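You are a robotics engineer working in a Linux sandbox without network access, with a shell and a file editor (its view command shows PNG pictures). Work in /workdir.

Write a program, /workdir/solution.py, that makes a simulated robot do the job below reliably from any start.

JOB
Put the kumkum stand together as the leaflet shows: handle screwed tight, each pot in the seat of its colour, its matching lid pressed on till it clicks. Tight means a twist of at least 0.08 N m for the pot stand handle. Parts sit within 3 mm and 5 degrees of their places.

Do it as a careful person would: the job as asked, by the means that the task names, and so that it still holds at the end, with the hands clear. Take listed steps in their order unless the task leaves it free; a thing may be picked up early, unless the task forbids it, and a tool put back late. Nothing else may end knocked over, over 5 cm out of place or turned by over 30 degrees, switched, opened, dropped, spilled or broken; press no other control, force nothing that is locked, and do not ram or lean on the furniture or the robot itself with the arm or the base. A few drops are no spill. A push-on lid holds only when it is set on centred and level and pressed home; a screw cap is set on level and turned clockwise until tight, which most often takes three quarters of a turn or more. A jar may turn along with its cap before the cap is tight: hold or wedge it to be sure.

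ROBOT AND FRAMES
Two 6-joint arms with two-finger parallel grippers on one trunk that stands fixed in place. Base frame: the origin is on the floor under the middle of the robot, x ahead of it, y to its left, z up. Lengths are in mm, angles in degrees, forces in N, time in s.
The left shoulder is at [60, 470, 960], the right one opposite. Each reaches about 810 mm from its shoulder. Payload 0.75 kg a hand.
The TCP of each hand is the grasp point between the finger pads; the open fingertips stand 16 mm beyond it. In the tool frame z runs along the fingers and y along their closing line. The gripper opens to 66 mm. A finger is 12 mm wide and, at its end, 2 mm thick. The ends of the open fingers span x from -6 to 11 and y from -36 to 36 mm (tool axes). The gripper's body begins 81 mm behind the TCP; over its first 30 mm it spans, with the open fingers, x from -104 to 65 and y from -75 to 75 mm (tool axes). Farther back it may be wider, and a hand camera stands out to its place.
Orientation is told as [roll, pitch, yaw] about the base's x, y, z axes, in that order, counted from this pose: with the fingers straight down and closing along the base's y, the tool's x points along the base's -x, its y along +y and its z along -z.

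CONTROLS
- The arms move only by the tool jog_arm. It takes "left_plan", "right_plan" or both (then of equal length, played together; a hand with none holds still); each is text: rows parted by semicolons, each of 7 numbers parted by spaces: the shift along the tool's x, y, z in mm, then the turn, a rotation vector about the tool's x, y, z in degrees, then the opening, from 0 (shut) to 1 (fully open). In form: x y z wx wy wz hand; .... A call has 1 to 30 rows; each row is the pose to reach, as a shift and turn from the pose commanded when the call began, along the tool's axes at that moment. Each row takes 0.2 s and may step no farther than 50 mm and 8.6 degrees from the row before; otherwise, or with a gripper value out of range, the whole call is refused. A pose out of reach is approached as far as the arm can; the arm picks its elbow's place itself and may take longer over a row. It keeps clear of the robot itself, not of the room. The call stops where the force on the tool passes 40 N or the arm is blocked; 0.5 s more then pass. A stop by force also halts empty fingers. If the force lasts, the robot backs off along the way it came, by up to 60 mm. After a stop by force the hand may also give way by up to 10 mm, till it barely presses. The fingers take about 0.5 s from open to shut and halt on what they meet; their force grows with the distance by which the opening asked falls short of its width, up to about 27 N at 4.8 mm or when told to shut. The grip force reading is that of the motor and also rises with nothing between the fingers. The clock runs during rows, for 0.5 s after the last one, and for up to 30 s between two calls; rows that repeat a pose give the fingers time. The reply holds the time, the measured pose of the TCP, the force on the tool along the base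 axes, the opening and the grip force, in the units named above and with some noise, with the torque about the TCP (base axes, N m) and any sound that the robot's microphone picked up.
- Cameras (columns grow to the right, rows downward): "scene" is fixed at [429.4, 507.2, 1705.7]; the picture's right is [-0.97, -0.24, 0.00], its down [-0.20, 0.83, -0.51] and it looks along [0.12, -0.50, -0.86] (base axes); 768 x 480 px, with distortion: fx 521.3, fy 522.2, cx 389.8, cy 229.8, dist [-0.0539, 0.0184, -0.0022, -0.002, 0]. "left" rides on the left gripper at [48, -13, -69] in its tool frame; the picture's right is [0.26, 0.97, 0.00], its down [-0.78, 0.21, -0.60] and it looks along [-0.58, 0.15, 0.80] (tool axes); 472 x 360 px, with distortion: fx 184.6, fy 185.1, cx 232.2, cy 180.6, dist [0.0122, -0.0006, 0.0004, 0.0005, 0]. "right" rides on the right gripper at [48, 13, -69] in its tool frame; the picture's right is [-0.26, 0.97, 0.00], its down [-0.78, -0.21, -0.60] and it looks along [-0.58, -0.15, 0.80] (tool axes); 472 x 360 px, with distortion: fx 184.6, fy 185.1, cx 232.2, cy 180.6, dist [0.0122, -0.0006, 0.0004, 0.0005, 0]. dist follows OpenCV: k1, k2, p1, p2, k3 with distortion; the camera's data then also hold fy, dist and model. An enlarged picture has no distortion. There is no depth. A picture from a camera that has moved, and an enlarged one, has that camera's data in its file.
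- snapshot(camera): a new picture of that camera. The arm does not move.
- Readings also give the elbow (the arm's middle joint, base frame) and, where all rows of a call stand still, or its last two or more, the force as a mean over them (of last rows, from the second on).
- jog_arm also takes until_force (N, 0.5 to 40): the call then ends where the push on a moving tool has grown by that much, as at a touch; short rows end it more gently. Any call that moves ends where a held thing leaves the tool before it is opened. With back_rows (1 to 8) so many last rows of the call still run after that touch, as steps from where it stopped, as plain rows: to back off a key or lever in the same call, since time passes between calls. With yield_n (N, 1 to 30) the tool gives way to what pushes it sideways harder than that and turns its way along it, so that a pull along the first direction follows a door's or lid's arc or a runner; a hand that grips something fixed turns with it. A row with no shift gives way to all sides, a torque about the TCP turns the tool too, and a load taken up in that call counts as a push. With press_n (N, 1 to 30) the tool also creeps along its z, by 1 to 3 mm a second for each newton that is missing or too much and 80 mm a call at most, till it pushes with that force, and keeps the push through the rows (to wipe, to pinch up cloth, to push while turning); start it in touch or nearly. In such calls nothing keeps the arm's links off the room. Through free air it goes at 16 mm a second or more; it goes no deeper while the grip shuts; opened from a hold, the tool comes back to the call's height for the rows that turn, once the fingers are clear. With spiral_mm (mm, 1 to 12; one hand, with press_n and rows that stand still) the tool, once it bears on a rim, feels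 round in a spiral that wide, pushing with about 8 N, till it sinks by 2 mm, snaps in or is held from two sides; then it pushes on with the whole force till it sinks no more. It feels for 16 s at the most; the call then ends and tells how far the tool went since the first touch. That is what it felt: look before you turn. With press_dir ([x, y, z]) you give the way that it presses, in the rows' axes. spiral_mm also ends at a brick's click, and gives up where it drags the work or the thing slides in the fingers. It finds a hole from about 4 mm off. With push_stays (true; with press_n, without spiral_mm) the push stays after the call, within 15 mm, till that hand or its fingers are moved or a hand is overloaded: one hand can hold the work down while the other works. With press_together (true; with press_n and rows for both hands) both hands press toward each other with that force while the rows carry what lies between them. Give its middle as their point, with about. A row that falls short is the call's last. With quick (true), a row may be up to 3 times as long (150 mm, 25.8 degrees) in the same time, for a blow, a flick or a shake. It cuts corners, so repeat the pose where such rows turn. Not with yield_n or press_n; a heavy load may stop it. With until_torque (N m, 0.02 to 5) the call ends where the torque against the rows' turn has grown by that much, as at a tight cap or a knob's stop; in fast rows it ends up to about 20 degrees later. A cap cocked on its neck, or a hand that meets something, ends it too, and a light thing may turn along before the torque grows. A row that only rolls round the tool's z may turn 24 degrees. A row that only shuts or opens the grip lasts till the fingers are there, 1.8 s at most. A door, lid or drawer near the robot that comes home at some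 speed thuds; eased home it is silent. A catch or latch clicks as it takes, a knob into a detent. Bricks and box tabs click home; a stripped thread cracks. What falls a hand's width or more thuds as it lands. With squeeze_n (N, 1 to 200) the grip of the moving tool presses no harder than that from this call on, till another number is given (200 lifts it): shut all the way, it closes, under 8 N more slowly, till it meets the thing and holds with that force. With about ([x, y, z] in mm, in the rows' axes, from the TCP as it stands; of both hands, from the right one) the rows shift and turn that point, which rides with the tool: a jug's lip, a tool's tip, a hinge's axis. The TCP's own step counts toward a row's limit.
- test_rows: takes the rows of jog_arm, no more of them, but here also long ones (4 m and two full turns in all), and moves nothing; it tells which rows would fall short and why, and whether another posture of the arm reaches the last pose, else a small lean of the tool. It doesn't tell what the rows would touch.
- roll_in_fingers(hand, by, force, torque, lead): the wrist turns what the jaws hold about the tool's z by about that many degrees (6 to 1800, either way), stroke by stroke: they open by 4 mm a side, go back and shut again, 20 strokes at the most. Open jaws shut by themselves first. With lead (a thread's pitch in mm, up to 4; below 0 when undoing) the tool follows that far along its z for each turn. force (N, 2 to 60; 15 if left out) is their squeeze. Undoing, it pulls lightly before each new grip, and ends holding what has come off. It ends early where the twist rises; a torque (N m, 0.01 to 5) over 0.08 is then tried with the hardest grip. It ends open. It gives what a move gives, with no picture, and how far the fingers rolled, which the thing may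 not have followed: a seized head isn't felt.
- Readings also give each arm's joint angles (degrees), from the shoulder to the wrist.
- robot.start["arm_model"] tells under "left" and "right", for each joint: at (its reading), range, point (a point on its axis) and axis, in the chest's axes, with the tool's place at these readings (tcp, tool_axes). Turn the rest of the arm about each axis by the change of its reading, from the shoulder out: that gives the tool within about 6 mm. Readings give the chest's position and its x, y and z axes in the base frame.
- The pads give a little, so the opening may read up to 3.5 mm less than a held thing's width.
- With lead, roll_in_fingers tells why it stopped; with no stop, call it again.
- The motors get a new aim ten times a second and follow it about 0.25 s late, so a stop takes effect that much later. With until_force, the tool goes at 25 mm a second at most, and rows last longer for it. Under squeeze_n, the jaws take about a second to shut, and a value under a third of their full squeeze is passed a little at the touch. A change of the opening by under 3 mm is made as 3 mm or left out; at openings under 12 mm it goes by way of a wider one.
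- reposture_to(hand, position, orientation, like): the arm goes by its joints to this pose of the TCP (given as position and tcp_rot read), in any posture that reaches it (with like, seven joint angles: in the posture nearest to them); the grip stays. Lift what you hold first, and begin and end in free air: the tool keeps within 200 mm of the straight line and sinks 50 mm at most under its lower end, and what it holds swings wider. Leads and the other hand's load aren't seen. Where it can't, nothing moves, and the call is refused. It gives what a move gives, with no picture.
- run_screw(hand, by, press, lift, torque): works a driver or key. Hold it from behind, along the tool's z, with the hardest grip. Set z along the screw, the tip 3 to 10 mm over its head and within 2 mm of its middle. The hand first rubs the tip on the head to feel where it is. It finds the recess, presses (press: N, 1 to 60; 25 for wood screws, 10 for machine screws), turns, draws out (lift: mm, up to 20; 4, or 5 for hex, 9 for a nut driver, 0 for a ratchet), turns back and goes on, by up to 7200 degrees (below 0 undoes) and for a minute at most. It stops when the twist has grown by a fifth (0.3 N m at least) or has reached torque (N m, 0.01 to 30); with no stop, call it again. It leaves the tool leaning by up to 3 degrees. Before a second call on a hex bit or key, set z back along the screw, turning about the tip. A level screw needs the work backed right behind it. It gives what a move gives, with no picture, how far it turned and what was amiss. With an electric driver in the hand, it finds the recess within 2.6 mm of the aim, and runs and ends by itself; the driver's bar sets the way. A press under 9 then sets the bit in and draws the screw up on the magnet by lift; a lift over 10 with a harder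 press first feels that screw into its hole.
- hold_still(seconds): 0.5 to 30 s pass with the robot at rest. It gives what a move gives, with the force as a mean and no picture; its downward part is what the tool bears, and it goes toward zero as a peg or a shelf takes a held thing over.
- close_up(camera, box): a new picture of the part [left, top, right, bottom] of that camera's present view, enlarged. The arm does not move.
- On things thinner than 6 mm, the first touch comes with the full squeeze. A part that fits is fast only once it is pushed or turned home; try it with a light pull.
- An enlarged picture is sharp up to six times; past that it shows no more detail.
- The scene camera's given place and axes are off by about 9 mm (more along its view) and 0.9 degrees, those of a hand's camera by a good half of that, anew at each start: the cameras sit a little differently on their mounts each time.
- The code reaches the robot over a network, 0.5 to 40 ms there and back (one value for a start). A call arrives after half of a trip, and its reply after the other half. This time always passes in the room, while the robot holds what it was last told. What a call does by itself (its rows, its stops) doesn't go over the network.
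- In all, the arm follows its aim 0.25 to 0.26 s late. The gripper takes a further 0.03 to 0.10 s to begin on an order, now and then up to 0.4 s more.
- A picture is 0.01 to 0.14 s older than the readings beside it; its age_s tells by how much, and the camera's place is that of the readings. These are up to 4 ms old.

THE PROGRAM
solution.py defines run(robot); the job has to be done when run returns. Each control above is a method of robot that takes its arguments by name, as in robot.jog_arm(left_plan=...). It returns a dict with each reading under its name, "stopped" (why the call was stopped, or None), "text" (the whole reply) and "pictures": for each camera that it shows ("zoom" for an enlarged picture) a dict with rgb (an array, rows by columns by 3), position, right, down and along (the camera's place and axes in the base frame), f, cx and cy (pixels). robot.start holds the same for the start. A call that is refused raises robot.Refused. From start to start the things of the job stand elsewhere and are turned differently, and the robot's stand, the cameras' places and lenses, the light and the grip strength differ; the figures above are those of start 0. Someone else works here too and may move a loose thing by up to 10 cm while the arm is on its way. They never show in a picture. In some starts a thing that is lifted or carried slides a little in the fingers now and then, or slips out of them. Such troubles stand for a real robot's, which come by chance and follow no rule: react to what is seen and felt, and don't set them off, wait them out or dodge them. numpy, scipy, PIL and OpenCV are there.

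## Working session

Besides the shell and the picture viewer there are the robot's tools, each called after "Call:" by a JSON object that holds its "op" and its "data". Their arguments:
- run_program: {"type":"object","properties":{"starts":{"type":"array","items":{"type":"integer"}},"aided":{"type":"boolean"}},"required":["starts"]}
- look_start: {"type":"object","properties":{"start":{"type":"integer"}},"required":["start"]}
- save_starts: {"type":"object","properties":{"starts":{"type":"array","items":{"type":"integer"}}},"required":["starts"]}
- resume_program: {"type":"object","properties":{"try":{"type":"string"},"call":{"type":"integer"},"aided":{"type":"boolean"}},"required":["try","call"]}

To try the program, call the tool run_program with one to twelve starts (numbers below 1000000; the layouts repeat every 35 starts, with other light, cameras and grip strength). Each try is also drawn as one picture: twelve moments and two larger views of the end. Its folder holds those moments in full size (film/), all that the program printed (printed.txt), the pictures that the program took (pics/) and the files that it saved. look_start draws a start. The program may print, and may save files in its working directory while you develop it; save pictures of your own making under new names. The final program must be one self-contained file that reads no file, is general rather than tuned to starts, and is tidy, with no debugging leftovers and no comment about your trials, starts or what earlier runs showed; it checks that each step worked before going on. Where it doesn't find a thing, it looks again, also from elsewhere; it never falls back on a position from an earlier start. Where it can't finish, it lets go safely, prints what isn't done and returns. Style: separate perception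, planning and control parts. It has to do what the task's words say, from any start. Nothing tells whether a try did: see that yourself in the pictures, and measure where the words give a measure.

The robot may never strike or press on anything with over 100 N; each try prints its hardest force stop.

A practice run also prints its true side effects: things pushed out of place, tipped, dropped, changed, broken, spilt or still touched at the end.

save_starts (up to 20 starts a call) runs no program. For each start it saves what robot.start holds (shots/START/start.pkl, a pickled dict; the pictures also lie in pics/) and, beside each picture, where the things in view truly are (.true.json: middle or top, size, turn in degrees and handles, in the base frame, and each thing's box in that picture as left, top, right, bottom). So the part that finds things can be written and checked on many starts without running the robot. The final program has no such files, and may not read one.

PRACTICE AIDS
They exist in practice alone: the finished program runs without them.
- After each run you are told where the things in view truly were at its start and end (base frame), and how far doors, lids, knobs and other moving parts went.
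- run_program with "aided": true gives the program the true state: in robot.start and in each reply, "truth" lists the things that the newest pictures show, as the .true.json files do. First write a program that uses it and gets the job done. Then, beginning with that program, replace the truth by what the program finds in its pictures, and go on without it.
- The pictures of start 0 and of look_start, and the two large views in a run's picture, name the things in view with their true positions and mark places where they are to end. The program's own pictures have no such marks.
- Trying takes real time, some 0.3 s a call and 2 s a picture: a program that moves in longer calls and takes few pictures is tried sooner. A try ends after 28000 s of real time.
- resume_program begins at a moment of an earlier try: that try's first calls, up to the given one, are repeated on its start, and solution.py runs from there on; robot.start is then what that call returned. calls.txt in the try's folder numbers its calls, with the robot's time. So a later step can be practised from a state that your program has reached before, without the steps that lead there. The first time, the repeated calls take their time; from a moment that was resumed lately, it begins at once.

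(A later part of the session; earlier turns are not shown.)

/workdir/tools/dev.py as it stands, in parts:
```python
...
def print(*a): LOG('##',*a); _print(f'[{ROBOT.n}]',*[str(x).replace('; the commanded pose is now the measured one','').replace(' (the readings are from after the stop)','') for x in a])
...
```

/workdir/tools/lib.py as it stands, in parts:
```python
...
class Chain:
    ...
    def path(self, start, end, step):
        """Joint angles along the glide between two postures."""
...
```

Call:
{"op": "run_program", "data": {"starts": [7003,8124,9245,10366,11487,12608]}}

```text
start 7003: the program ran to its end; ended at 751 s after 486 calls; force stops 0; side effects: none; picture: runs/057_start7003/film.png
truly, at the start (base frame, mm): three-seat pot stand middle [539.0, 15.0, 754.0], turned -77.0 degrees; red powder pot middle [474.0, 276.0, 762.0], turned -73.0 degrees; yellow powder pot middle [548.0, 298.0, 762.0], turned -73.0 degrees; green powder pot middle [500.0, 190.0, 762.0], turned -73.0 degrees; pot stand handle middle [545.0, -244.0, 791.0], turned -93.0 degrees; red pot lid middle [467.0, -240.0, 763.0], turned -93.0 degrees; yellow pot lid middle [473.0, -150.0, 763.0], turned -93.0 degrees; green pot lid middle [551.0, -154.0, 763.0], turned -93.0 degrees; powder pot tray middle [523.0, 244.0, 746.0], turned -73.0 degrees; pot lid tray middle [508.0, -197.0, 748.0], turned -93.0 degrees
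truly, at the end (base frame, mm): three-seat pot stand middle [325.0, 10.0, 754.0], turned -95.0 degrees; red powder pot middle [289.0, 59.0, 768.0], turned -127.0 degrees; yellow powder pot middle [281.0, -32.0, 768.0], turned 35.0 degrees; green powder pot middle [364.0, 6.0, 768.0], turned 170.0 degrees; pot stand handle middle [312.0, 11.0, 803.0], turned -93.0 degrees; red pot lid middle [289.0, 59.0, 797.0], turned -27.0 degrees; yellow pot lid middle [281.0, -32.0, 797.0], turned -63.0 degrees; green pot lid middle [364.0, 6.0, 797.0], turned 5.0 degrees; powder pot tray middle [523.0, 244.0, 746.0], turned -73.0 degrees; pot lid tray middle [508.0, -197.0, 748.0], turned -93.0 degrees
The kumkum stand is put together.

start 8124: the program ran to its end; ended at 671 s after 440 calls; force stops 0; side effects: none; picture: runs/057_start8124/film.png
truly, at the start (base frame, mm): three-seat pot stand middle [491.0, -26.0, 754.0], turned -89.0 degrees; red powder pot middle [420.0, 237.0, 762.0], turned -85.0 degrees; yellow powder pot middle [498.0, 244.0, 762.0], turned -85.0 degrees; green powder pot middle [428.0, 148.0, 762.0], turned -85.0 degrees; pot stand handle middle [508.0, -290.0, 791.0], turned -97.0 degrees; red pot lid middle [430.0, -281.0, 763.0], turned -97.0 degrees; yellow pot lid middle [441.0, -192.0, 763.0], turned -97.0 degrees; green pot lid middle [518.0, -201.0, 763.0], turned -97.0 degrees; powder pot tray middle [462.0, 196.0, 746.0], turned -85.0 degrees; pot lid tray middle [473.0, -241.0, 748.0], turned -97.0 degrees; kumkum stand leaflet middle [722.0, -7.0, 873.0], turned -86.0 degrees
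truly, at the end (base frame, mm): three-seat pot stand middle [323.0, 15.0, 754.0], turned -86.0 degrees; red powder pot middle [280.0, 58.0, 768.0], turned -138.0 degrees; yellow powder pot middle [286.0, -33.0, 768.0], turned -40.0 degrees; green powder pot middle [362.0, 18.0, 768.0], turned 170.0 degrees; pot stand handle middle [309.0, 15.0, 803.0], turned -52.0 degrees; red pot lid middle [280.0, 58.0, 797.0], turned -143.0 degrees; yellow pot lid middle [286.0, -33.0, 797.0], turned -67.0 degrees; green pot lid middle [362.0, 18.0, 797.0], turned 12.0 degrees; pot lid tray middle [473.0, -241.0, 748.0], turned -97.0 degrees; powder pot tray middle [462.0, 196.0, 746.0], turned -85.0 degrees
The kumkum stand is put together.

start 9245: the program ran to its end; ended at 650 s after 433 calls; force stops 0; side effects: none; picture: runs/057_start9245/film.png
truly, at the start (base frame, mm): three-seat pot stand middle [481.0, -32.0, 754.0], turned -88.0 degrees; red powder pot middle [430.0, 235.0, 762.0], turned -83.0 degrees; yellow powder pot middle [507.0, 245.0, 762.0], turned -83.0 degrees; green powder pot middle [441.0, 146.0, 762.0], turned -83.0 degrees; pot stand handle middle [531.0, -295.0, 791.0], turned -89.0 degrees; red pot lid middle [453.0, -296.0, 763.0], turned -89.0 degrees; yellow pot lid middle [452.0, -206.0, 763.0], turned -89.0 degrees; green pot lid middle [530.0, -205.0, 763.0], turned -89.0 degrees; pot lid tray middle [490.0, -251.0, 748.0], turned -89.0 degrees; powder pot tray middle [473.0, 195.0, 746.0], turned -83.0 degrees; kumkum stand leaflet middle [740.0, -32.0, 873.0], turned -97.0 degrees
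truly, at the end (base frame, mm): three-seat pot stand middle [317.0, 7.0, 754.0], turned -90.0 degrees; red powder pot middle [278.0, 52.0, 768.0], turned -138.0 degrees; yellow powder pot middle [278.0, -39.0, 768.0], turned -51.0 degrees; green powder pot middle [357.0, 7.0, 768.0], turned 165.0 degrees; pot stand handle middle [304.0, 7.0, 803.0], turned -37.0 degrees; red pot lid middle [278.0, 52.0, 797.0], turned -133.0 degrees; yellow pot lid middle [278.0, -39.0, 797.0], turned -68.0 degrees; green pot lid middle [357.0, 7.0, 797.0], turned 26.0 degrees; pot lid tray middle [490.0, -251.0, 748.0], turned -89.0 degrees; powder pot tray middle [473.0, 195.0, 746.0], turned -83.0 degrees
The kumkum stand is put together.

start 10366: the program ran to its end; ended at 682 s after 445 calls; force stops 0; side effects: none; picture: runs/057_start10366/film.png
truly, at the start (base frame, mm): three-seat pot stand middle [533.0, 13.0, 754.0], turned -98.0 degrees; red powder pot middle [486.0, 310.0, 762.0], turned -99.0 degrees; yellow powder pot middle [563.0, 298.0, 762.0], turned -99.0 degrees; green powder pot middle [472.0, 222.0, 762.0], turned -99.0 degrees; pot stand handle middle [563.0, -256.0, 791.0], turned -96.0 degrees; red pot lid middle [486.0, -247.0, 763.0], turned -96.0 degrees; yellow pot lid middle [496.0, -158.0, 763.0], turned -96.0 degrees; green pot lid middle [573.0, -166.0, 763.0], turned -96.0 degrees; powder pot tray middle [517.0, 260.0, 746.0], turned -99.0 degrees; pot lid tray middle [528.0, -207.0, 748.0], turned -96.0 degrees
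truly, at the end (base frame, mm): three-seat pot stand middle [335.0, 12.0, 754.0], turned -91.0 degrees; red powder pot middle [296.0, 58.0, 768.0], turned -152.0 degrees; yellow powder pot middle [295.0, -34.0, 768.0], turned -70.0 degrees; green powder pot middle [375.0, 11.0, 768.0], turned 127.0 degrees; pot stand handle middle [322.0, 12.0, 803.0], turned -69.0 degrees; red pot lid middle [296.0, 58.0, 797.0], turned -139.0 degrees; yellow pot lid middle [295.0, -34.0, 797.0], turned -82.0 degrees; green pot lid middle [375.0, 11.0, 797.0], turned 9.0 degrees; powder pot tray middle [517.0, 260.0, 746.0], turned -99.0 degrees; pot lid tray middle [528.0, -208.0, 748.0], turned -97.0 degrees
Trouble: the green pot is not seen where it was
The kumkum stand is put together.

start 11487: the program ran to its end; ended at 719 s after 452 calls; force stops 0; side effects: none; picture: runs/057_start11487/film.png
truly, at the start (base frame, mm): three-seat pot stand middle [551.0, -84.0, 754.0], turned -96.0 degrees; red powder pot middle [482.0, 195.0, 762.0], turned -90.0 degrees; yellow powder pot middle [560.0, 195.0, 762.0], turned -90.0 degrees; green powder pot middle [482.0, 105.0, 762.0], turned -90.0 degrees; pot stand handle middle [584.0, -326.0, 791.0], turned -88.0 degrees; red pot lid middle [506.0, -328.0, 763.0], turned -88.0 degrees; yellow pot lid middle [504.0, -239.0, 763.0], turned -88.0 degrees; green pot lid middle [582.0, -236.0, 763.0], turned -88.0 degrees; powder pot tray middle [520.0, 150.0, 746.0], turned -90.0 degrees; pot lid tray middle [543.0, -282.0, 748.0], turned -88.0 degrees
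truly, at the end (base frame, mm): three-seat pot stand middle [332.0, 8.0, 754.0], turned -93.0 degrees; red powder pot middle [295.0, 56.0, 768.0], turned -137.0 degrees; yellow powder pot middle [289.0, -36.0, 768.0], turned -44.0 degrees; green powder pot middle [371.0, 5.0, 768.0], turned 163.0 degrees; pot stand handle middle [319.0, 9.0, 803.0], turned -43.0 degrees; red pot lid middle [295.0, 56.0, 797.0], turned -121.0 degrees; yellow pot lid middle [289.0, -36.0, 797.0], turned -54.0 degrees; green pot lid middle [372.0, 5.0, 797.0], turned 31.0 degrees; pot lid tray middle [542.0, -283.0, 748.0], turned -89.0 degrees; powder pot tray middle [520.0, 150.0, 746.0], turned -90.0 degrees
The kumkum stand is put together.

start 12608: the program ran to its end; ended at 738 s after 475 calls; force stops 0; side effects: none; picture: runs/057_start12608/film.png
truly, at the start (base frame, mm): three-seat pot stand middle [513.0, 33.0, 754.0], turned -92.0 degrees; red powder pot middle [475.0, 294.0, 762.0], turned -93.0 degrees; yellow powder pot middle [553.0, 290.0, 762.0], turned -93.0 degrees; green powder pot middle [470.0, 204.0, 762.0], turned -93.0 degrees; pot stand handle middle [561.0, -237.0, 791.0], turned -98.0 degrees; red pot lid middle [484.0, -226.0, 763.0], turned -98.0 degrees; yellow pot lid middle [496.0, -137.0, 763.0], turned -98.0 degrees; green pot lid middle [573.0, -147.0, 763.0], turned -98.0 degrees; powder pot tray middle [510.0, 247.0, 746.0], turned -93.0 degrees; pot lid tray middle [528.0, -187.0, 748.0], turned -98.0 degrees
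truly, at the end (base frame, mm): three-seat pot stand middle [313.0, 3.0, 754.0], turned -91.0 degrees; red powder pot middle [274.0, 49.0, 768.0], turned -160.0 degrees; yellow powder pot middle [272.0, -42.0, 768.0], turned -56.0 degrees; green powder pot middle [352.0, 2.0, 768.0], turned 131.0 degrees; pot stand handle middle [300.0, 3.0, 803.0], turned -26.0 degrees; red pot lid middle [274.0, 49.0, 797.0], turned -156.0 degrees; yellow pot lid middle [272.0, -42.0, 797.0], turned -70.0 degrees; green pot lid middle [352.0, 2.0, 797.0], turned 19.0 degrees; powder pot tray middle [510.0, 247.0, 746.0], turned -93.0 degrees; pot lid tray middle [527.0, -187.0, 748.0], turned -98.0 degrees
The kumkum stand is put together.
```

```bash
cd /workdir; cmp solution.py final_solution2.txt && echo same; ls runs | tail -6; python - <<'E'
from PIL import Image
import glob
for d in sorted(glob.glob('runs/057_*')):
    print(d, Image.open(d+'/film.png').size, sorted(glob.glob(d+'/pics/*.png'))[-3:])
E
```

```text
same
057_start10366
057_start11487
057_start12608
057_start7003
057_start8124
057_start9245
runs/057_start10366 (1280, 1000) ['runs/057_start10366/pics/473_zoom.png', 'runs/057_start10366/pics/490_zoom.png', 'runs/057_start10366/pics/491_zoom.png']
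runs/057_start11487 (1280, 1000) ['runs/057_start11487/pics/477_zoom.png', 'runs/057_start11487/pics/497_zoom.png', 'runs/057_start11487/pics/498_zoom.png']
runs/057_start12608 (1280, 1000) ['runs/057_start12608/pics/502_zoom.png', 'runs/057_start12608/pics/522_zoom.png', 'runs/057_start12608/pics/523_zoom.png']
runs/057_start7003 (1280, 1000) ['runs/057_start7003/pics/513_zoom.png', 'runs/057_start7003/pics/533_zoom.png', 'runs/057_start7003/pics/534_zoom.png']
runs/057_start8124 (1280, 1000) ['runs/057_start8124/pics/464_zoom.png', 'runs/057_start8124/pics/484_zoom.png', 'runs/057_start8124/pics/485_zoom.png']
runs/057_start9245 (1280, 1000) ['runs/057_start9245/pics/459_zoom.png', 'runs/057_start9245/pics/477_zoom.png', 'runs/057_start9245/pics/478_zoom.png']
```

View /workdir/runs/057_start10366/film.png

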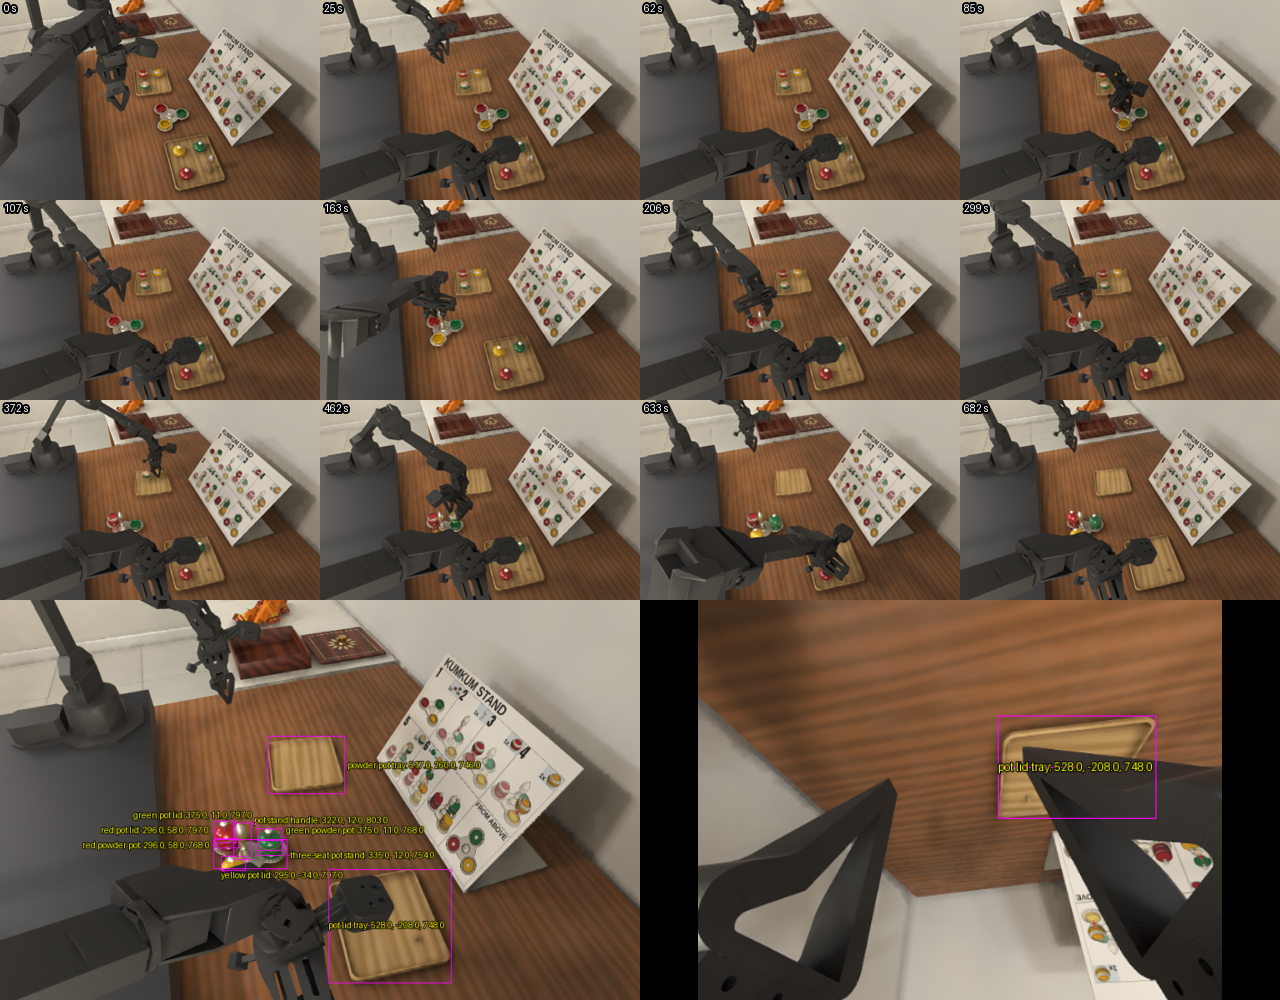

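Call:
{"op": "run_program", "data": {"starts": [20021,31133,42249,53357,64471,75583]}}

```text
start 20021: the program ran to its end; ended at 830 s after 552 calls; force stops 0; side effects: none; picture: runs/058_start20021/film.png
truly, at the start (base frame, mm): three-seat pot stand middle [550.0, -16.0, 754.0], turned -92.0 degrees; red powder pot middle [482.0, 245.0, 762.0], turned -90.0 degrees; yellow powder pot middle [560.0, 245.0, 762.0], turned -90.0 degrees; green powder pot middle [482.0, 155.0, 762.0], turned -90.0 degrees; pot stand handle middle [571.0, -311.0, 791.0], turned -100.0 degrees; red pot lid middle [495.0, -298.0, 763.0], turned -100.0 degrees; yellow pot lid middle [510.0, -209.0, 763.0], turned -100.0 degrees; green pot lid middle [587.0, -223.0, 763.0], turned -100.0 degrees; pot lid tray middle [540.0, -260.0, 748.0], turned -100.0 degrees; powder pot tray middle [520.0, 200.0, 746.0], turned -90.0 degrees
truly, at the end (base frame, mm): three-seat pot stand middle [327.0, 18.0, 754.0], turned -89.0 degrees; red powder pot middle [286.0, 63.0, 768.0], turned -155.0 degrees; yellow powder pot middle [288.0, -29.0, 768.0], turned 12.0 degrees; green powder pot middle [367.0, 19.0, 768.0], turned 159.0 degrees; pot stand handle middle [313.0, 18.0, 803.0], turned -35.0 degrees; red pot lid middle [286.0, 63.0, 797.0], turned -14.0 degrees; yellow pot lid middle [288.0, -29.0, 797.0], turned -65.0 degrees; green pot lid middle [367.0, 19.0, 797.0], turned 23.0 degrees; pot lid tray middle [539.0, -260.0, 748.0], turned -100.0 degrees; powder pot tray middle [520.0, 200.0, 746.0], turned -90.0 degrees
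Trouble: the handle is not seen where it was
Trouble: the yellow pot is not seen in the fingers
The kumkum stand is put together.

start 31133: the program ran to its end; ended at 609 s after 407 calls; force stops 0; side effects: none; picture: runs/058_start31133/film.png
truly, at the start (base frame, mm): three-seat pot stand middle [456.0, -31.0, 754.0], turned -81.0 degrees; red powder pot middle [423.0, 235.0, 762.0], turned -86.0 degrees; yellow powder pot middle [501.0, 241.0, 762.0], turned -86.0 degrees; green powder pot middle [430.0, 145.0, 762.0], turned -86.0 degrees; pot stand handle middle [527.0, -297.0, 791.0], turned -89.0 degrees; red pot lid middle [449.0, -298.0, 763.0], turned -89.0 degrees; yellow pot lid middle [447.0, -208.0, 763.0], turned -89.0 degrees; green pot lid middle [525.0, -207.0, 763.0], turned -89.0 degrees; powder pot tray middle [465.0, 193.0, 746.0], turned -86.0 degrees; pot lid tray middle [486.0, -253.0, 748.0], turned -89.0 degrees; kumkum stand leaflet middle [743.0, 0.0, 873.0], turned -87.0 degrees
truly, at the end (base frame, mm): three-seat pot stand middle [312.0, 15.0, 754.0], turned -83.0 degrees; red powder pot middle [266.0, 56.0, 768.0], turned -143.0 degrees; yellow powder pot middle [278.0, -35.0, 768.0], turned -40.0 degrees; green powder pot middle [351.0, 20.0, 768.0], turned 174.0 degrees; pot stand handle middle [298.0, 14.0, 803.0], turned -34.0 degrees; red pot lid middle [266.0, 56.0, 797.0], turned -129.0 degrees; yellow pot lid middle [278.0, -35.0, 797.0], turned -73.0 degrees; green pot lid middle [351.0, 20.0, 797.0], turned 18.0 degrees; pot lid tray middle [485.0, -253.0, 748.0], turned -89.0 degrees; powder pot tray middle [465.0, 193.0, 746.0], turned -86.0 degrees
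The kumkum stand is put together.

start 42249: the program ran to its end; ended at 727 s after 488 calls; force stops 0; side effects: none; picture: runs/058_start42249/film.png
truly, at the start (base frame, mm): three-seat pot stand middle [491.0, -26.0, 754.0], turned -89.0 degrees; red powder pot middle [420.0, 237.0, 762.0], turned -85.0 degrees; yellow powder pot middle [498.0, 244.0, 762.0], turned -85.0 degrees; green powder pot middle [428.0, 148.0, 762.0], turned -85.0 degrees; pot stand handle middle [507.0, -291.0, 791.0], turned -97.0 degrees; red pot lid middle [430.0, -281.0, 763.0], turned -97.0 degrees; yellow pot lid middle [441.0, -192.0, 763.0], turned -97.0 degrees; green pot lid middle [518.0, -201.0, 763.0], turned -97.0 degrees; pot lid tray middle [473.0, -241.0, 748.0], turned -97.0 degrees; powder pot tray middle [462.0, 196.0, 746.0], turned -85.0 degrees; kumkum stand leaflet middle [722.0, -7.0, 873.0], turned -86.0 degrees
truly, at the end (base frame, mm): three-seat pot stand middle [324.0, 26.0, 754.0], turned -85.0 degrees; red powder pot middle [280.0, 68.0, 768.0], turned -135.0 degrees; yellow powder pot middle [289.0, -24.0, 768.0], turned 17.0 degrees; green powder pot middle [364.0, 30.0, 768.0], turned 173.0 degrees; pot stand handle middle [311.0, 25.0, 803.0], turned -45.0 degrees; red pot lid middle [280.0, 68.0, 797.0], turned -20.0 degrees; yellow pot lid middle [289.0, -24.0, 797.0], turned -69.0 degrees; green pot lid middle [364.0, 30.0, 797.0], turned -137.0 degrees; pot lid tray middle [472.0, -241.0, 748.0], turned -97.0 degrees; powder pot tray middle [462.0, 196.0, 746.0], turned -85.0 degrees
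The kumkum stand is put together.

start 53357: the program ran to its end; ended at 680 s after 437 calls; force stops 0; side effects: none; picture: runs/058_start53357/film.png
truly, at the start (base frame, mm): three-seat pot stand middle [533.0, -58.0, 754.0], turned -83.0 degrees; red powder pot middle [485.0, 211.0, 762.0], turned -99.0 degrees; yellow powder pot middle [562.0, 198.0, 762.0], turned -99.0 degrees; green powder pot middle [470.0, 122.0, 762.0], turned -99.0 degrees; pot stand handle middle [567.0, -345.0, 791.0], turned -85.0 degrees; red pot lid middle [489.0, -351.0, 763.0], turned -85.0 degrees; yellow pot lid middle [482.0, -261.0, 763.0], turned -85.0 degrees; green pot lid middle [560.0, -255.0, 763.0], turned -85.0 degrees; powder pot tray middle [515.0, 160.0, 746.0], turned -99.0 degrees; pot lid tray middle [524.0, -303.0, 748.0], turned -85.0 degrees
truly, at the end (base frame, mm): three-seat pot stand middle [314.0, 15.0, 754.0], turned -93.0 degrees; red powder pot middle [277.0, 63.0, 768.0], turned -140.0 degrees; yellow powder pot middle [271.0, -28.0, 768.0], turned -42.0 degrees; green powder pot middle [353.0, 13.0, 768.0], turned 133.0 degrees; pot stand handle middle [300.0, 16.0, 803.0], turned -36.0 degrees; red pot lid middle [277.0, 63.0, 797.0], turned 7.0 degrees; yellow pot lid middle [271.0, -28.0, 797.0], turned -53.0 degrees; green pot lid middle [353.0, 13.0, 797.0], turned 34.0 degrees; pot lid tray middle [524.0, -302.0, 748.0], turned -85.0 degrees; powder pot tray middle [515.0, 160.0, 746.0], turned -99.0 degrees
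Trouble: the green pot is not seen where it was
The kumkum stand is put together.

start 64471: the program ran to its end; ended at 768 s after 509 calls; force stops 0; side effects: none; picture: runs/058_start64471/film.png
truly, at the start (base frame, mm): three-seat pot stand middle [550.0, -16.0, 754.0], turned -92.0 degrees; red powder pot middle [482.0, 245.0, 762.0], turned -90.0 degrees; yellow powder pot middle [560.0, 245.0, 762.0], turned -90.0 degrees; green powder pot middle [482.0, 155.0, 762.0], turned -90.0 degrees; pot stand handle middle [571.0, -311.0, 791.0], turned -100.0 degrees; red pot lid middle [495.0, -298.0, 763.0], turned -100.0 degrees; yellow pot lid middle [510.0, -209.0, 763.0], turned -100.0 degrees; green pot lid middle [587.0, -223.0, 763.0], turned -100.0 degrees; pot lid tray middle [540.0, -260.0, 748.0], turned -100.0 degrees; powder pot tray middle [520.0, 200.0, 746.0], turned -90.0 degrees
truly, at the end (base frame, mm): three-seat pot stand middle [327.0, 19.0, 754.0], turned -93.0 degrees; red powder pot middle [290.0, 66.0, 768.0], turned -145.0 degrees; yellow powder pot middle [286.0, -26.0, 768.0], turned -54.0 degrees; green powder pot middle [367.0, 17.0, 768.0], turned 158.0 degrees; pot stand handle middle [314.0, 19.0, 803.0], turned -46.0 degrees; red pot lid middle [290.0, 66.0, 797.0], turned -23.0 degrees; yellow pot lid middle [286.0, -26.0, 797.0], turned -47.0 degrees; green pot lid middle [367.0, 17.0, 797.0], turned 9.0 degrees; pot lid tray middle [539.0, -260.0, 748.0], turned -100.0 degrees; powder pot tray middle [520.0, 200.0, 746.0], turned -90.0 degrees
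Trouble: the handle is not seen where it was
The kumkum stand is put together.

start 75583: the program ran to its end; ended at 621 s after 419 calls; force stops 0; side effects: none; picture: runs/058_start75583/film.png
truly, at the start (base frame, mm): three-seat pot stand middle [456.0, -31.0, 754.0], turned -81.0 degrees; red powder pot middle [423.0, 235.0, 762.0], turned -86.0 degrees; yellow powder pot middle [501.0, 240.0, 762.0], turned -86.0 degrees; green powder pot middle [430.0, 145.0, 762.0], turned -86.0 degrees; pot stand handle middle [526.0, -297.0, 791.0], turned -89.0 degrees; red pot lid middle [448.0, -298.0, 763.0], turned -89.0 degrees; yellow pot lid middle [447.0, -208.0, 763.0], turned -89.0 degrees; green pot lid middle [525.0, -207.0, 763.0], turned -89.0 degrees; powder pot tray middle [465.0, 192.0, 746.0], turned -86.0 degrees; pot lid tray middle [486.0, -253.0, 748.0], turned -89.0 degrees
truly, at the end (base frame, mm): three-seat pot stand middle [309.0, 11.0, 754.0], turned -86.0 degrees; red powder pot middle [266.0, 54.0, 768.0], turned -142.0 degrees; yellow powder pot middle [272.0, -37.0, 768.0], turned -49.0 degrees; green powder pot middle [349.0, 14.0, 768.0], turned 168.0 degrees; pot stand handle middle [295.0, 11.0, 803.0], turned -45.0 degrees; red pot lid middle [266.0, 54.0, 797.0], turned -130.0 degrees; yellow pot lid middle [272.0, -37.0, 797.0], turned -58.0 degrees; green pot lid middle [349.0, 14.0, 797.0], turned 28.0 degrees; pot lid tray middle [485.0, -253.0, 748.0], turned -89.0 degrees; powder pot tray middle [465.0, 192.0, 746.0], turned -86.0 degrees
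The kumkum stand is put together.
```

```bash
cd /workdir; python - <<'E'
from PIL import Image, ImageDraw
import glob
ds=sorted(glob.glob('runs/057_*')+glob.glob('runs/058_*'))
W,H=400,305
sheet=Image.new('RGB',(W*4,H*3))
for i,d in enumerate(ds):
    p=sorted(glob.glob(d+'/pics/*.png'))[-1]
    im=Image.open(p).convert('RGB'); im.thumbnail((W,H))
    ImageDraw.Draw(im).text((4,4),d.split('_')[-1],fill=(255,255,0))
    sheet.paste(im,((i%4)*W,(i//4)*H))
sheet.save('view/final12.png')
E
for d in runs/057_* runs/058_*; do echo "== $d: $(grep -c . $d/calls.txt) calls"; cat $d/printed.txt; done; head -5 runs/058_start20021/calls.txt | cut -c1-250; grep -n "not seen in the fingers" -B25 -A12 solution.py | head -120
```

```text
== runs/057_start10366: 445 calls
Trouble: the green pot is not seen where it was
The kumkum stand is put together.
== runs/057_start11487: 452 calls
The kumkum stand is put together.
== runs/057_start12608: 475 calls
The kumkum stand is put together.
== runs/057_start7003: 486 calls
The kumkum stand is put together.
== runs/057_start8124: 440 calls
The kumkum stand is put together.
== runs/057_start9245: 433 calls
The kumkum stand is put together.
== runs/058_start20021: 552 calls
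Trouble: the handle is not seen where it was
Trouble: the yellow pot is not seen in the fingers
The kumkum stand is put together.
== runs/058_start31133: 407 calls
The kumkum stand is put together.
== runs/058_start42249: 488 calls
The kumkum stand is put together.
== runs/058_start53357: 437 calls
Trouble: the green pot is not seen where it was
The kumkum stand is put together.
== runs/058_start64471: 509 calls
Trouble: the handle is not seen where it was
The kumkum stand is put together.
== runs/058_start75583: 419 calls
The kumkum stand is put together.
1 1.4 s jog_arm
2 4.4 s jog_arm
3 6.1 s jog_arm
4 7.3 s jog_arm
5 11.0 s jog_arm
1560-        self.in_hand = inverse(arm.tool) @ self.bench.poses[thing]
1561-        self.in_hand[1, 3] -= apply(self.in_hand, UP * grip.height)[1]
1562-        arm.grip(0.0, squeeze_n=SQUEEZE)
1563-        self.held = thing
1564-        if not self.feels_held():
1565-            self.held = None
1566-            self.bench.doubt(thing)
1567-            raise Trouble(f"the fingers closed to {arm.width} mm on {name_of(thing)}")
1568-
1569-    def feels_held(self):
1570-        return -5 < self.arm.width - self.grip.width < 3
1571-
1572-    def pick_up(self, part, tilts=PART_TILTS):
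1573-        self.take(part, tilts)
1574-        self.bench.remove(part)
1575-        self.arm.rise(24)
1576-        self.check_hold()
1577-
1578-    def check_hold(self):
1579-        """Measures how the held part sits in the fingers."""
1580-        arm, shape = self.arm, self.bench.shape(self.held)
1581-        view = arm.look(box_around(shape, arm.tool @ self.in_hand, 10)).seen_from(arm.mount)
1582-        sighting = locate_in_hand(view, shape, self.in_hand)
1583-        seen = self.bench.convincing(self.held, sighting._replace(paint=max(sighting.paint, 0.35)))
1584-        if not (seen and self.feels_held()):
1585:            raise Trouble(f"{name_of(self.held)} is not seen in the fingers")
1586-        self.in_hand = sighting.frame
1587-
1588-    def let_go(self):
1589-        """Opens the fingers, draws them clear and notes where the thing was left."""
1590-        arm = self.arm
1591-        self.bench.enter(self.held, arm.tool @ self.in_hand)
1592-        arm.relax()
1593-        arm.grip(self.grip.opening)
1594-        self.held = None
1595-        arm.rise(48)
1596-        arm.grip(FULL_OPENING)
1597-
```

View /workdir/view/final12.png

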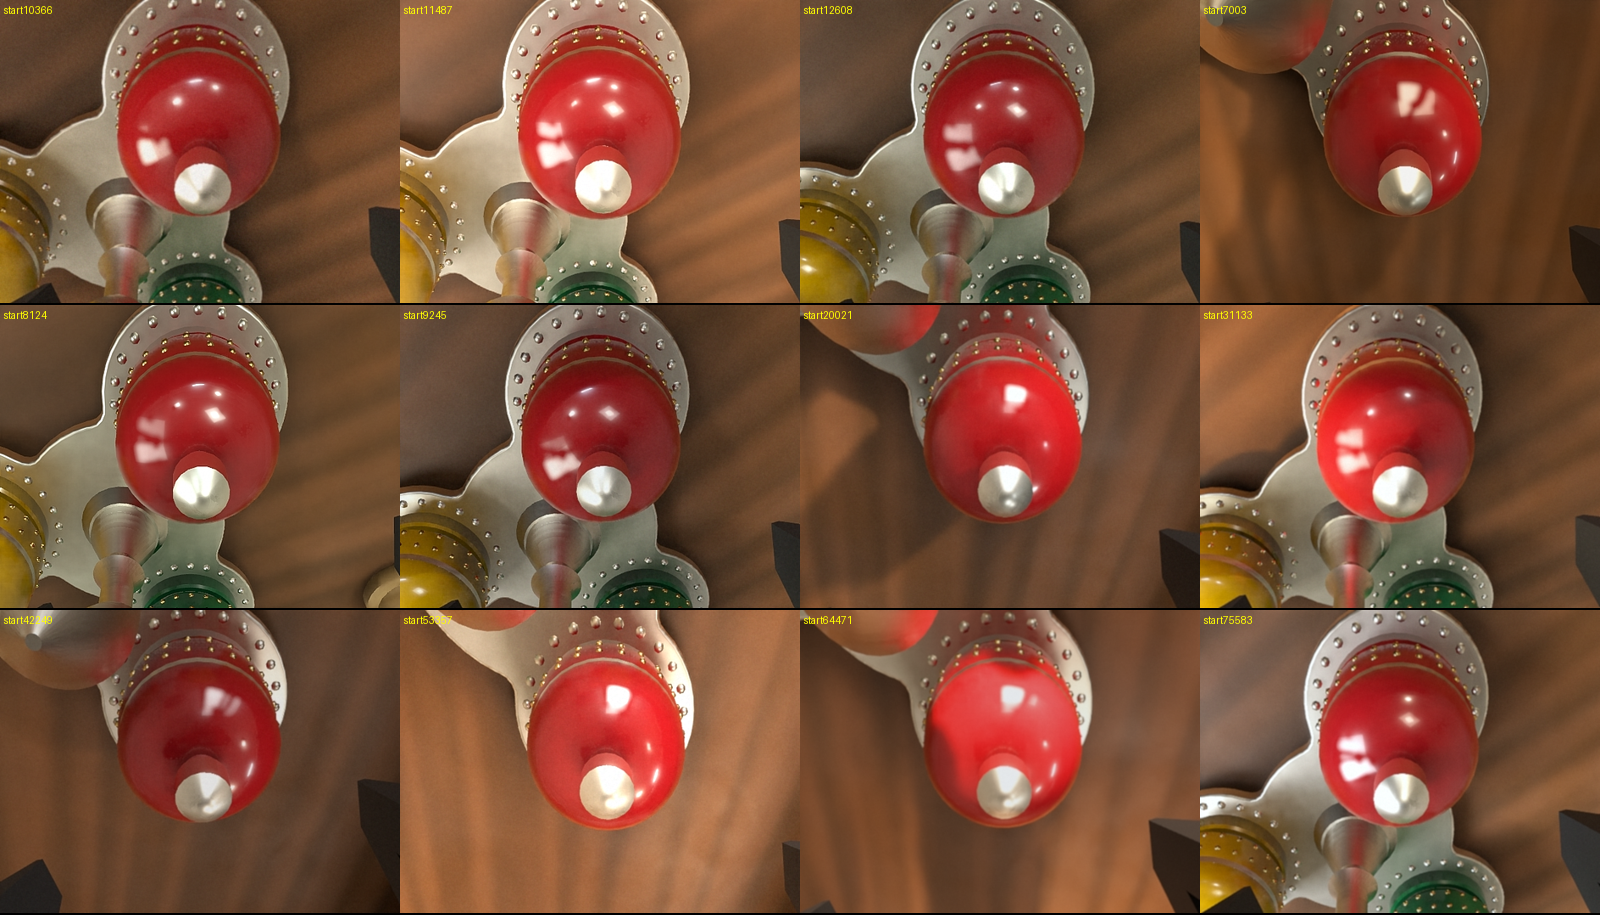

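```bash
cd /workdir; python - <<'E'
from PIL import Image, ImageDraw
import glob, numpy as np, os
d='runs/058_start20021'
ps=sorted(glob.glob(d+'/pics/*.png'))
print(len(ps))
sel=[]
for p in ps:
    a=np.asarray(Image.open(p).convert('RGB').resize((118,90))).astype(float)
    r,g,b=a[...,0],a[...,1],a[...,2]
    y=((g>0.68*r)&(g<0.95*r)&(b<0.3*g)&(r>90)).mean()
    if y>0.03: sel.append((p,y))
print([(os.path.basename(p)[:3],round(y,2)) for p,y in sel])
sel=sel[:24]
W,H=266,203
sheet=Image.new('RGB',(W*6,H*4))
for i,(p,y) in enumerate(sel):
    im=Image.open(p).convert('RGB'); im.thumbnail((W,H))
    ImageDraw.Draw(im).text((4,4),os.path.basename(p),fill=(0,255,255))
    sheet.paste(im,((i%6)*W,(i//6)*H))
sheet.save('view/yellow20021.png')
E
```

```text
115
[('027', np.float64(0.06)), ('029', np.float64(0.07)), ('034', np.float64(0.04)), ('040', np.float64(0.03)), ('105', np.float64(0.04)), ('237', np.float64(0.04)), ('408', np.float64(0.06)), ('413', np.float64(0.06)), ('427', np.float64(0.03)), ('524', np.float64(0.08)), ('526', np.float64(0.14)), ('532', np.float64(0.15)), ('535', np.float64(0.08)), ('541', np.float64(0.08)), ('561', np.float64(0.07))]
```

View /workdir/view/yellow20021.png

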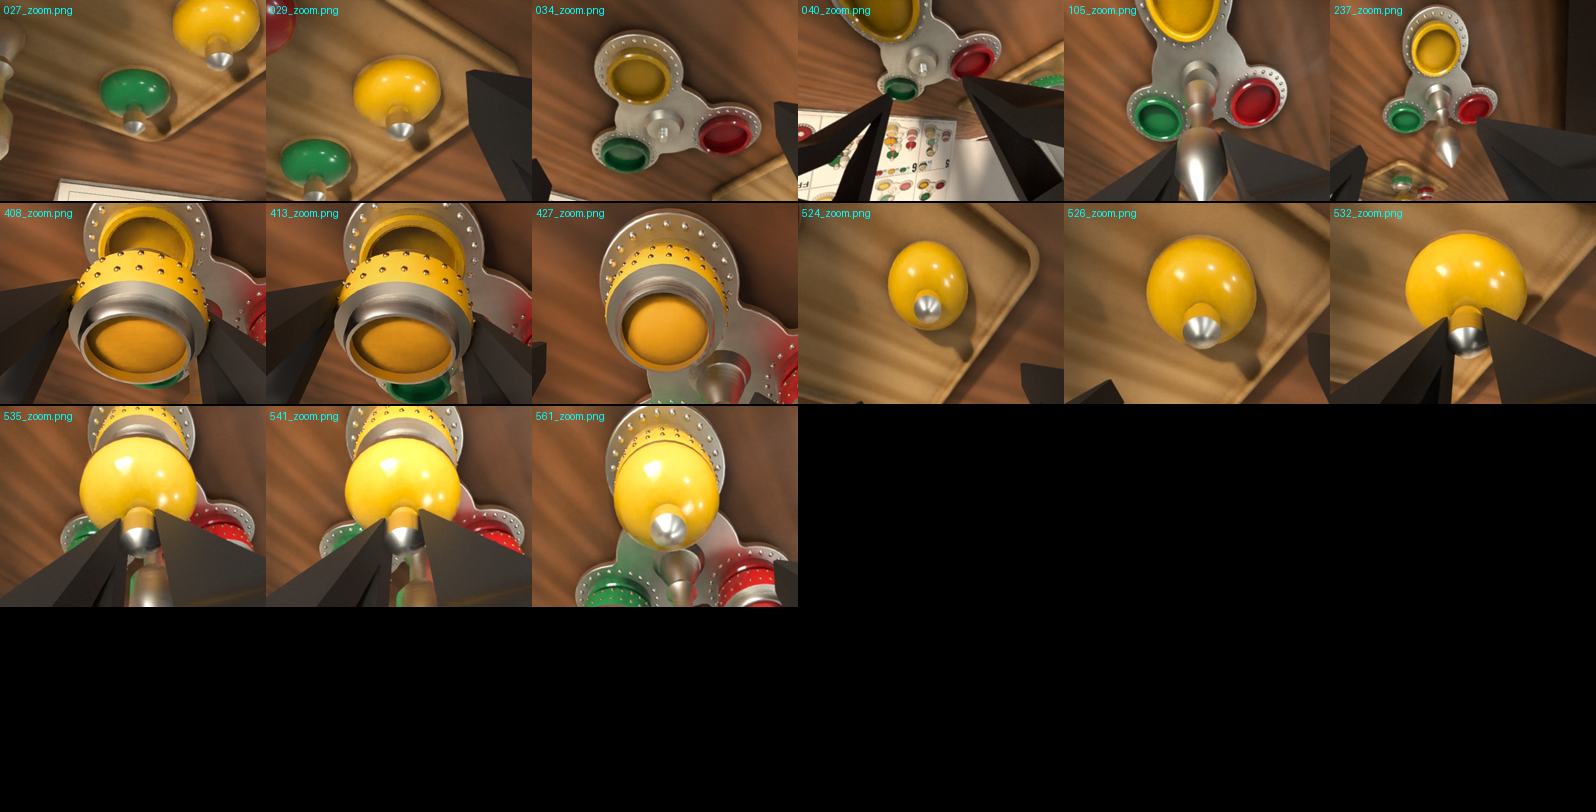

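```bash
cd /workdir; python - <<'E'
from PIL import Image, ImageDraw
import glob, os
def sheet(d, lo, hi, out, n=24):
    ps=[p for p in sorted(glob.glob(d+'/pics/*.png')) if lo<=int(os.path.basename(p)[:3])<=hi][:n]
    W,H=266,203
    s=Image.new('RGB',(W*6,H*((len(ps)+5)//6)))
    for i,p in enumerate(ps):
        im=Image.open(p).convert('RGB'); im.thumbnail((W,H))
        ImageDraw.Draw(im).text((4,4),os.path.basename(p),fill=(0,255,255))
        s.paste(im,((i%6)*W,(i//6)*H))
    s.save(out)
sheet('runs/058_start20021',335,430,'view/y2.png')
sheet('runs/058_start64471',0,95,'view/h2.png',36)
sheet('runs/058_start53357',0,95,'view/g2.png',36)
E
```

```text
(no output)
```

View /workdir/view/y2.png

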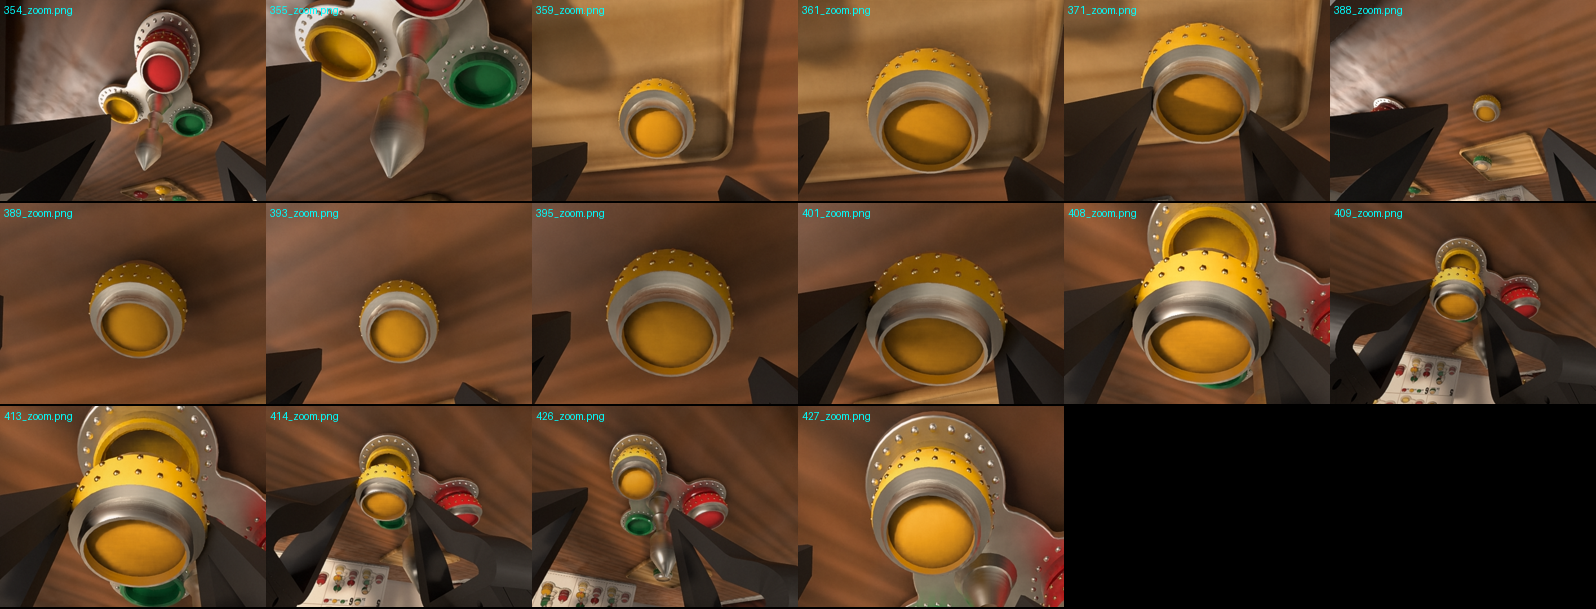

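View /workdir/view/h2.png

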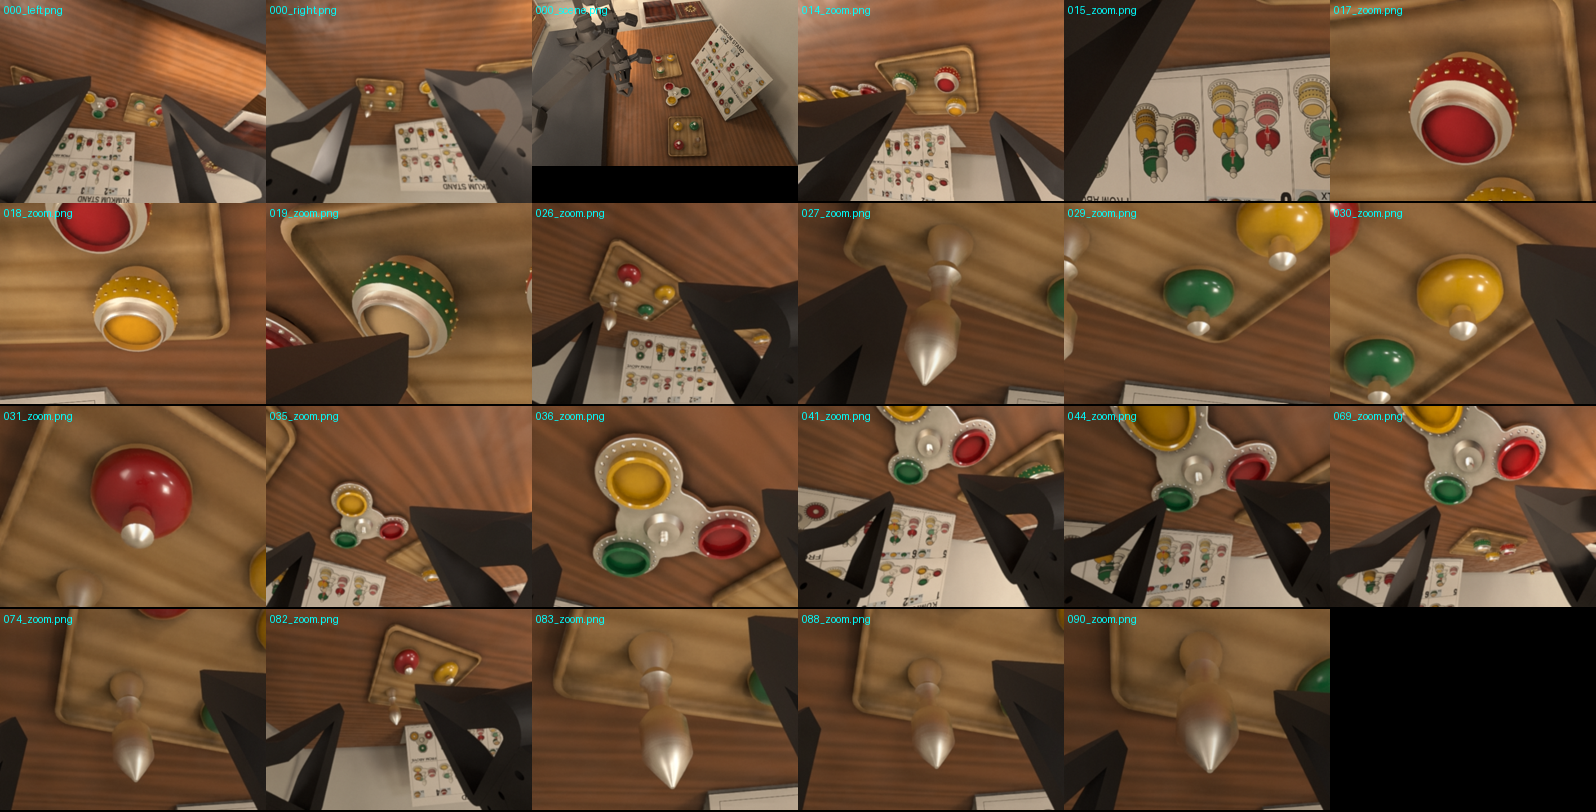

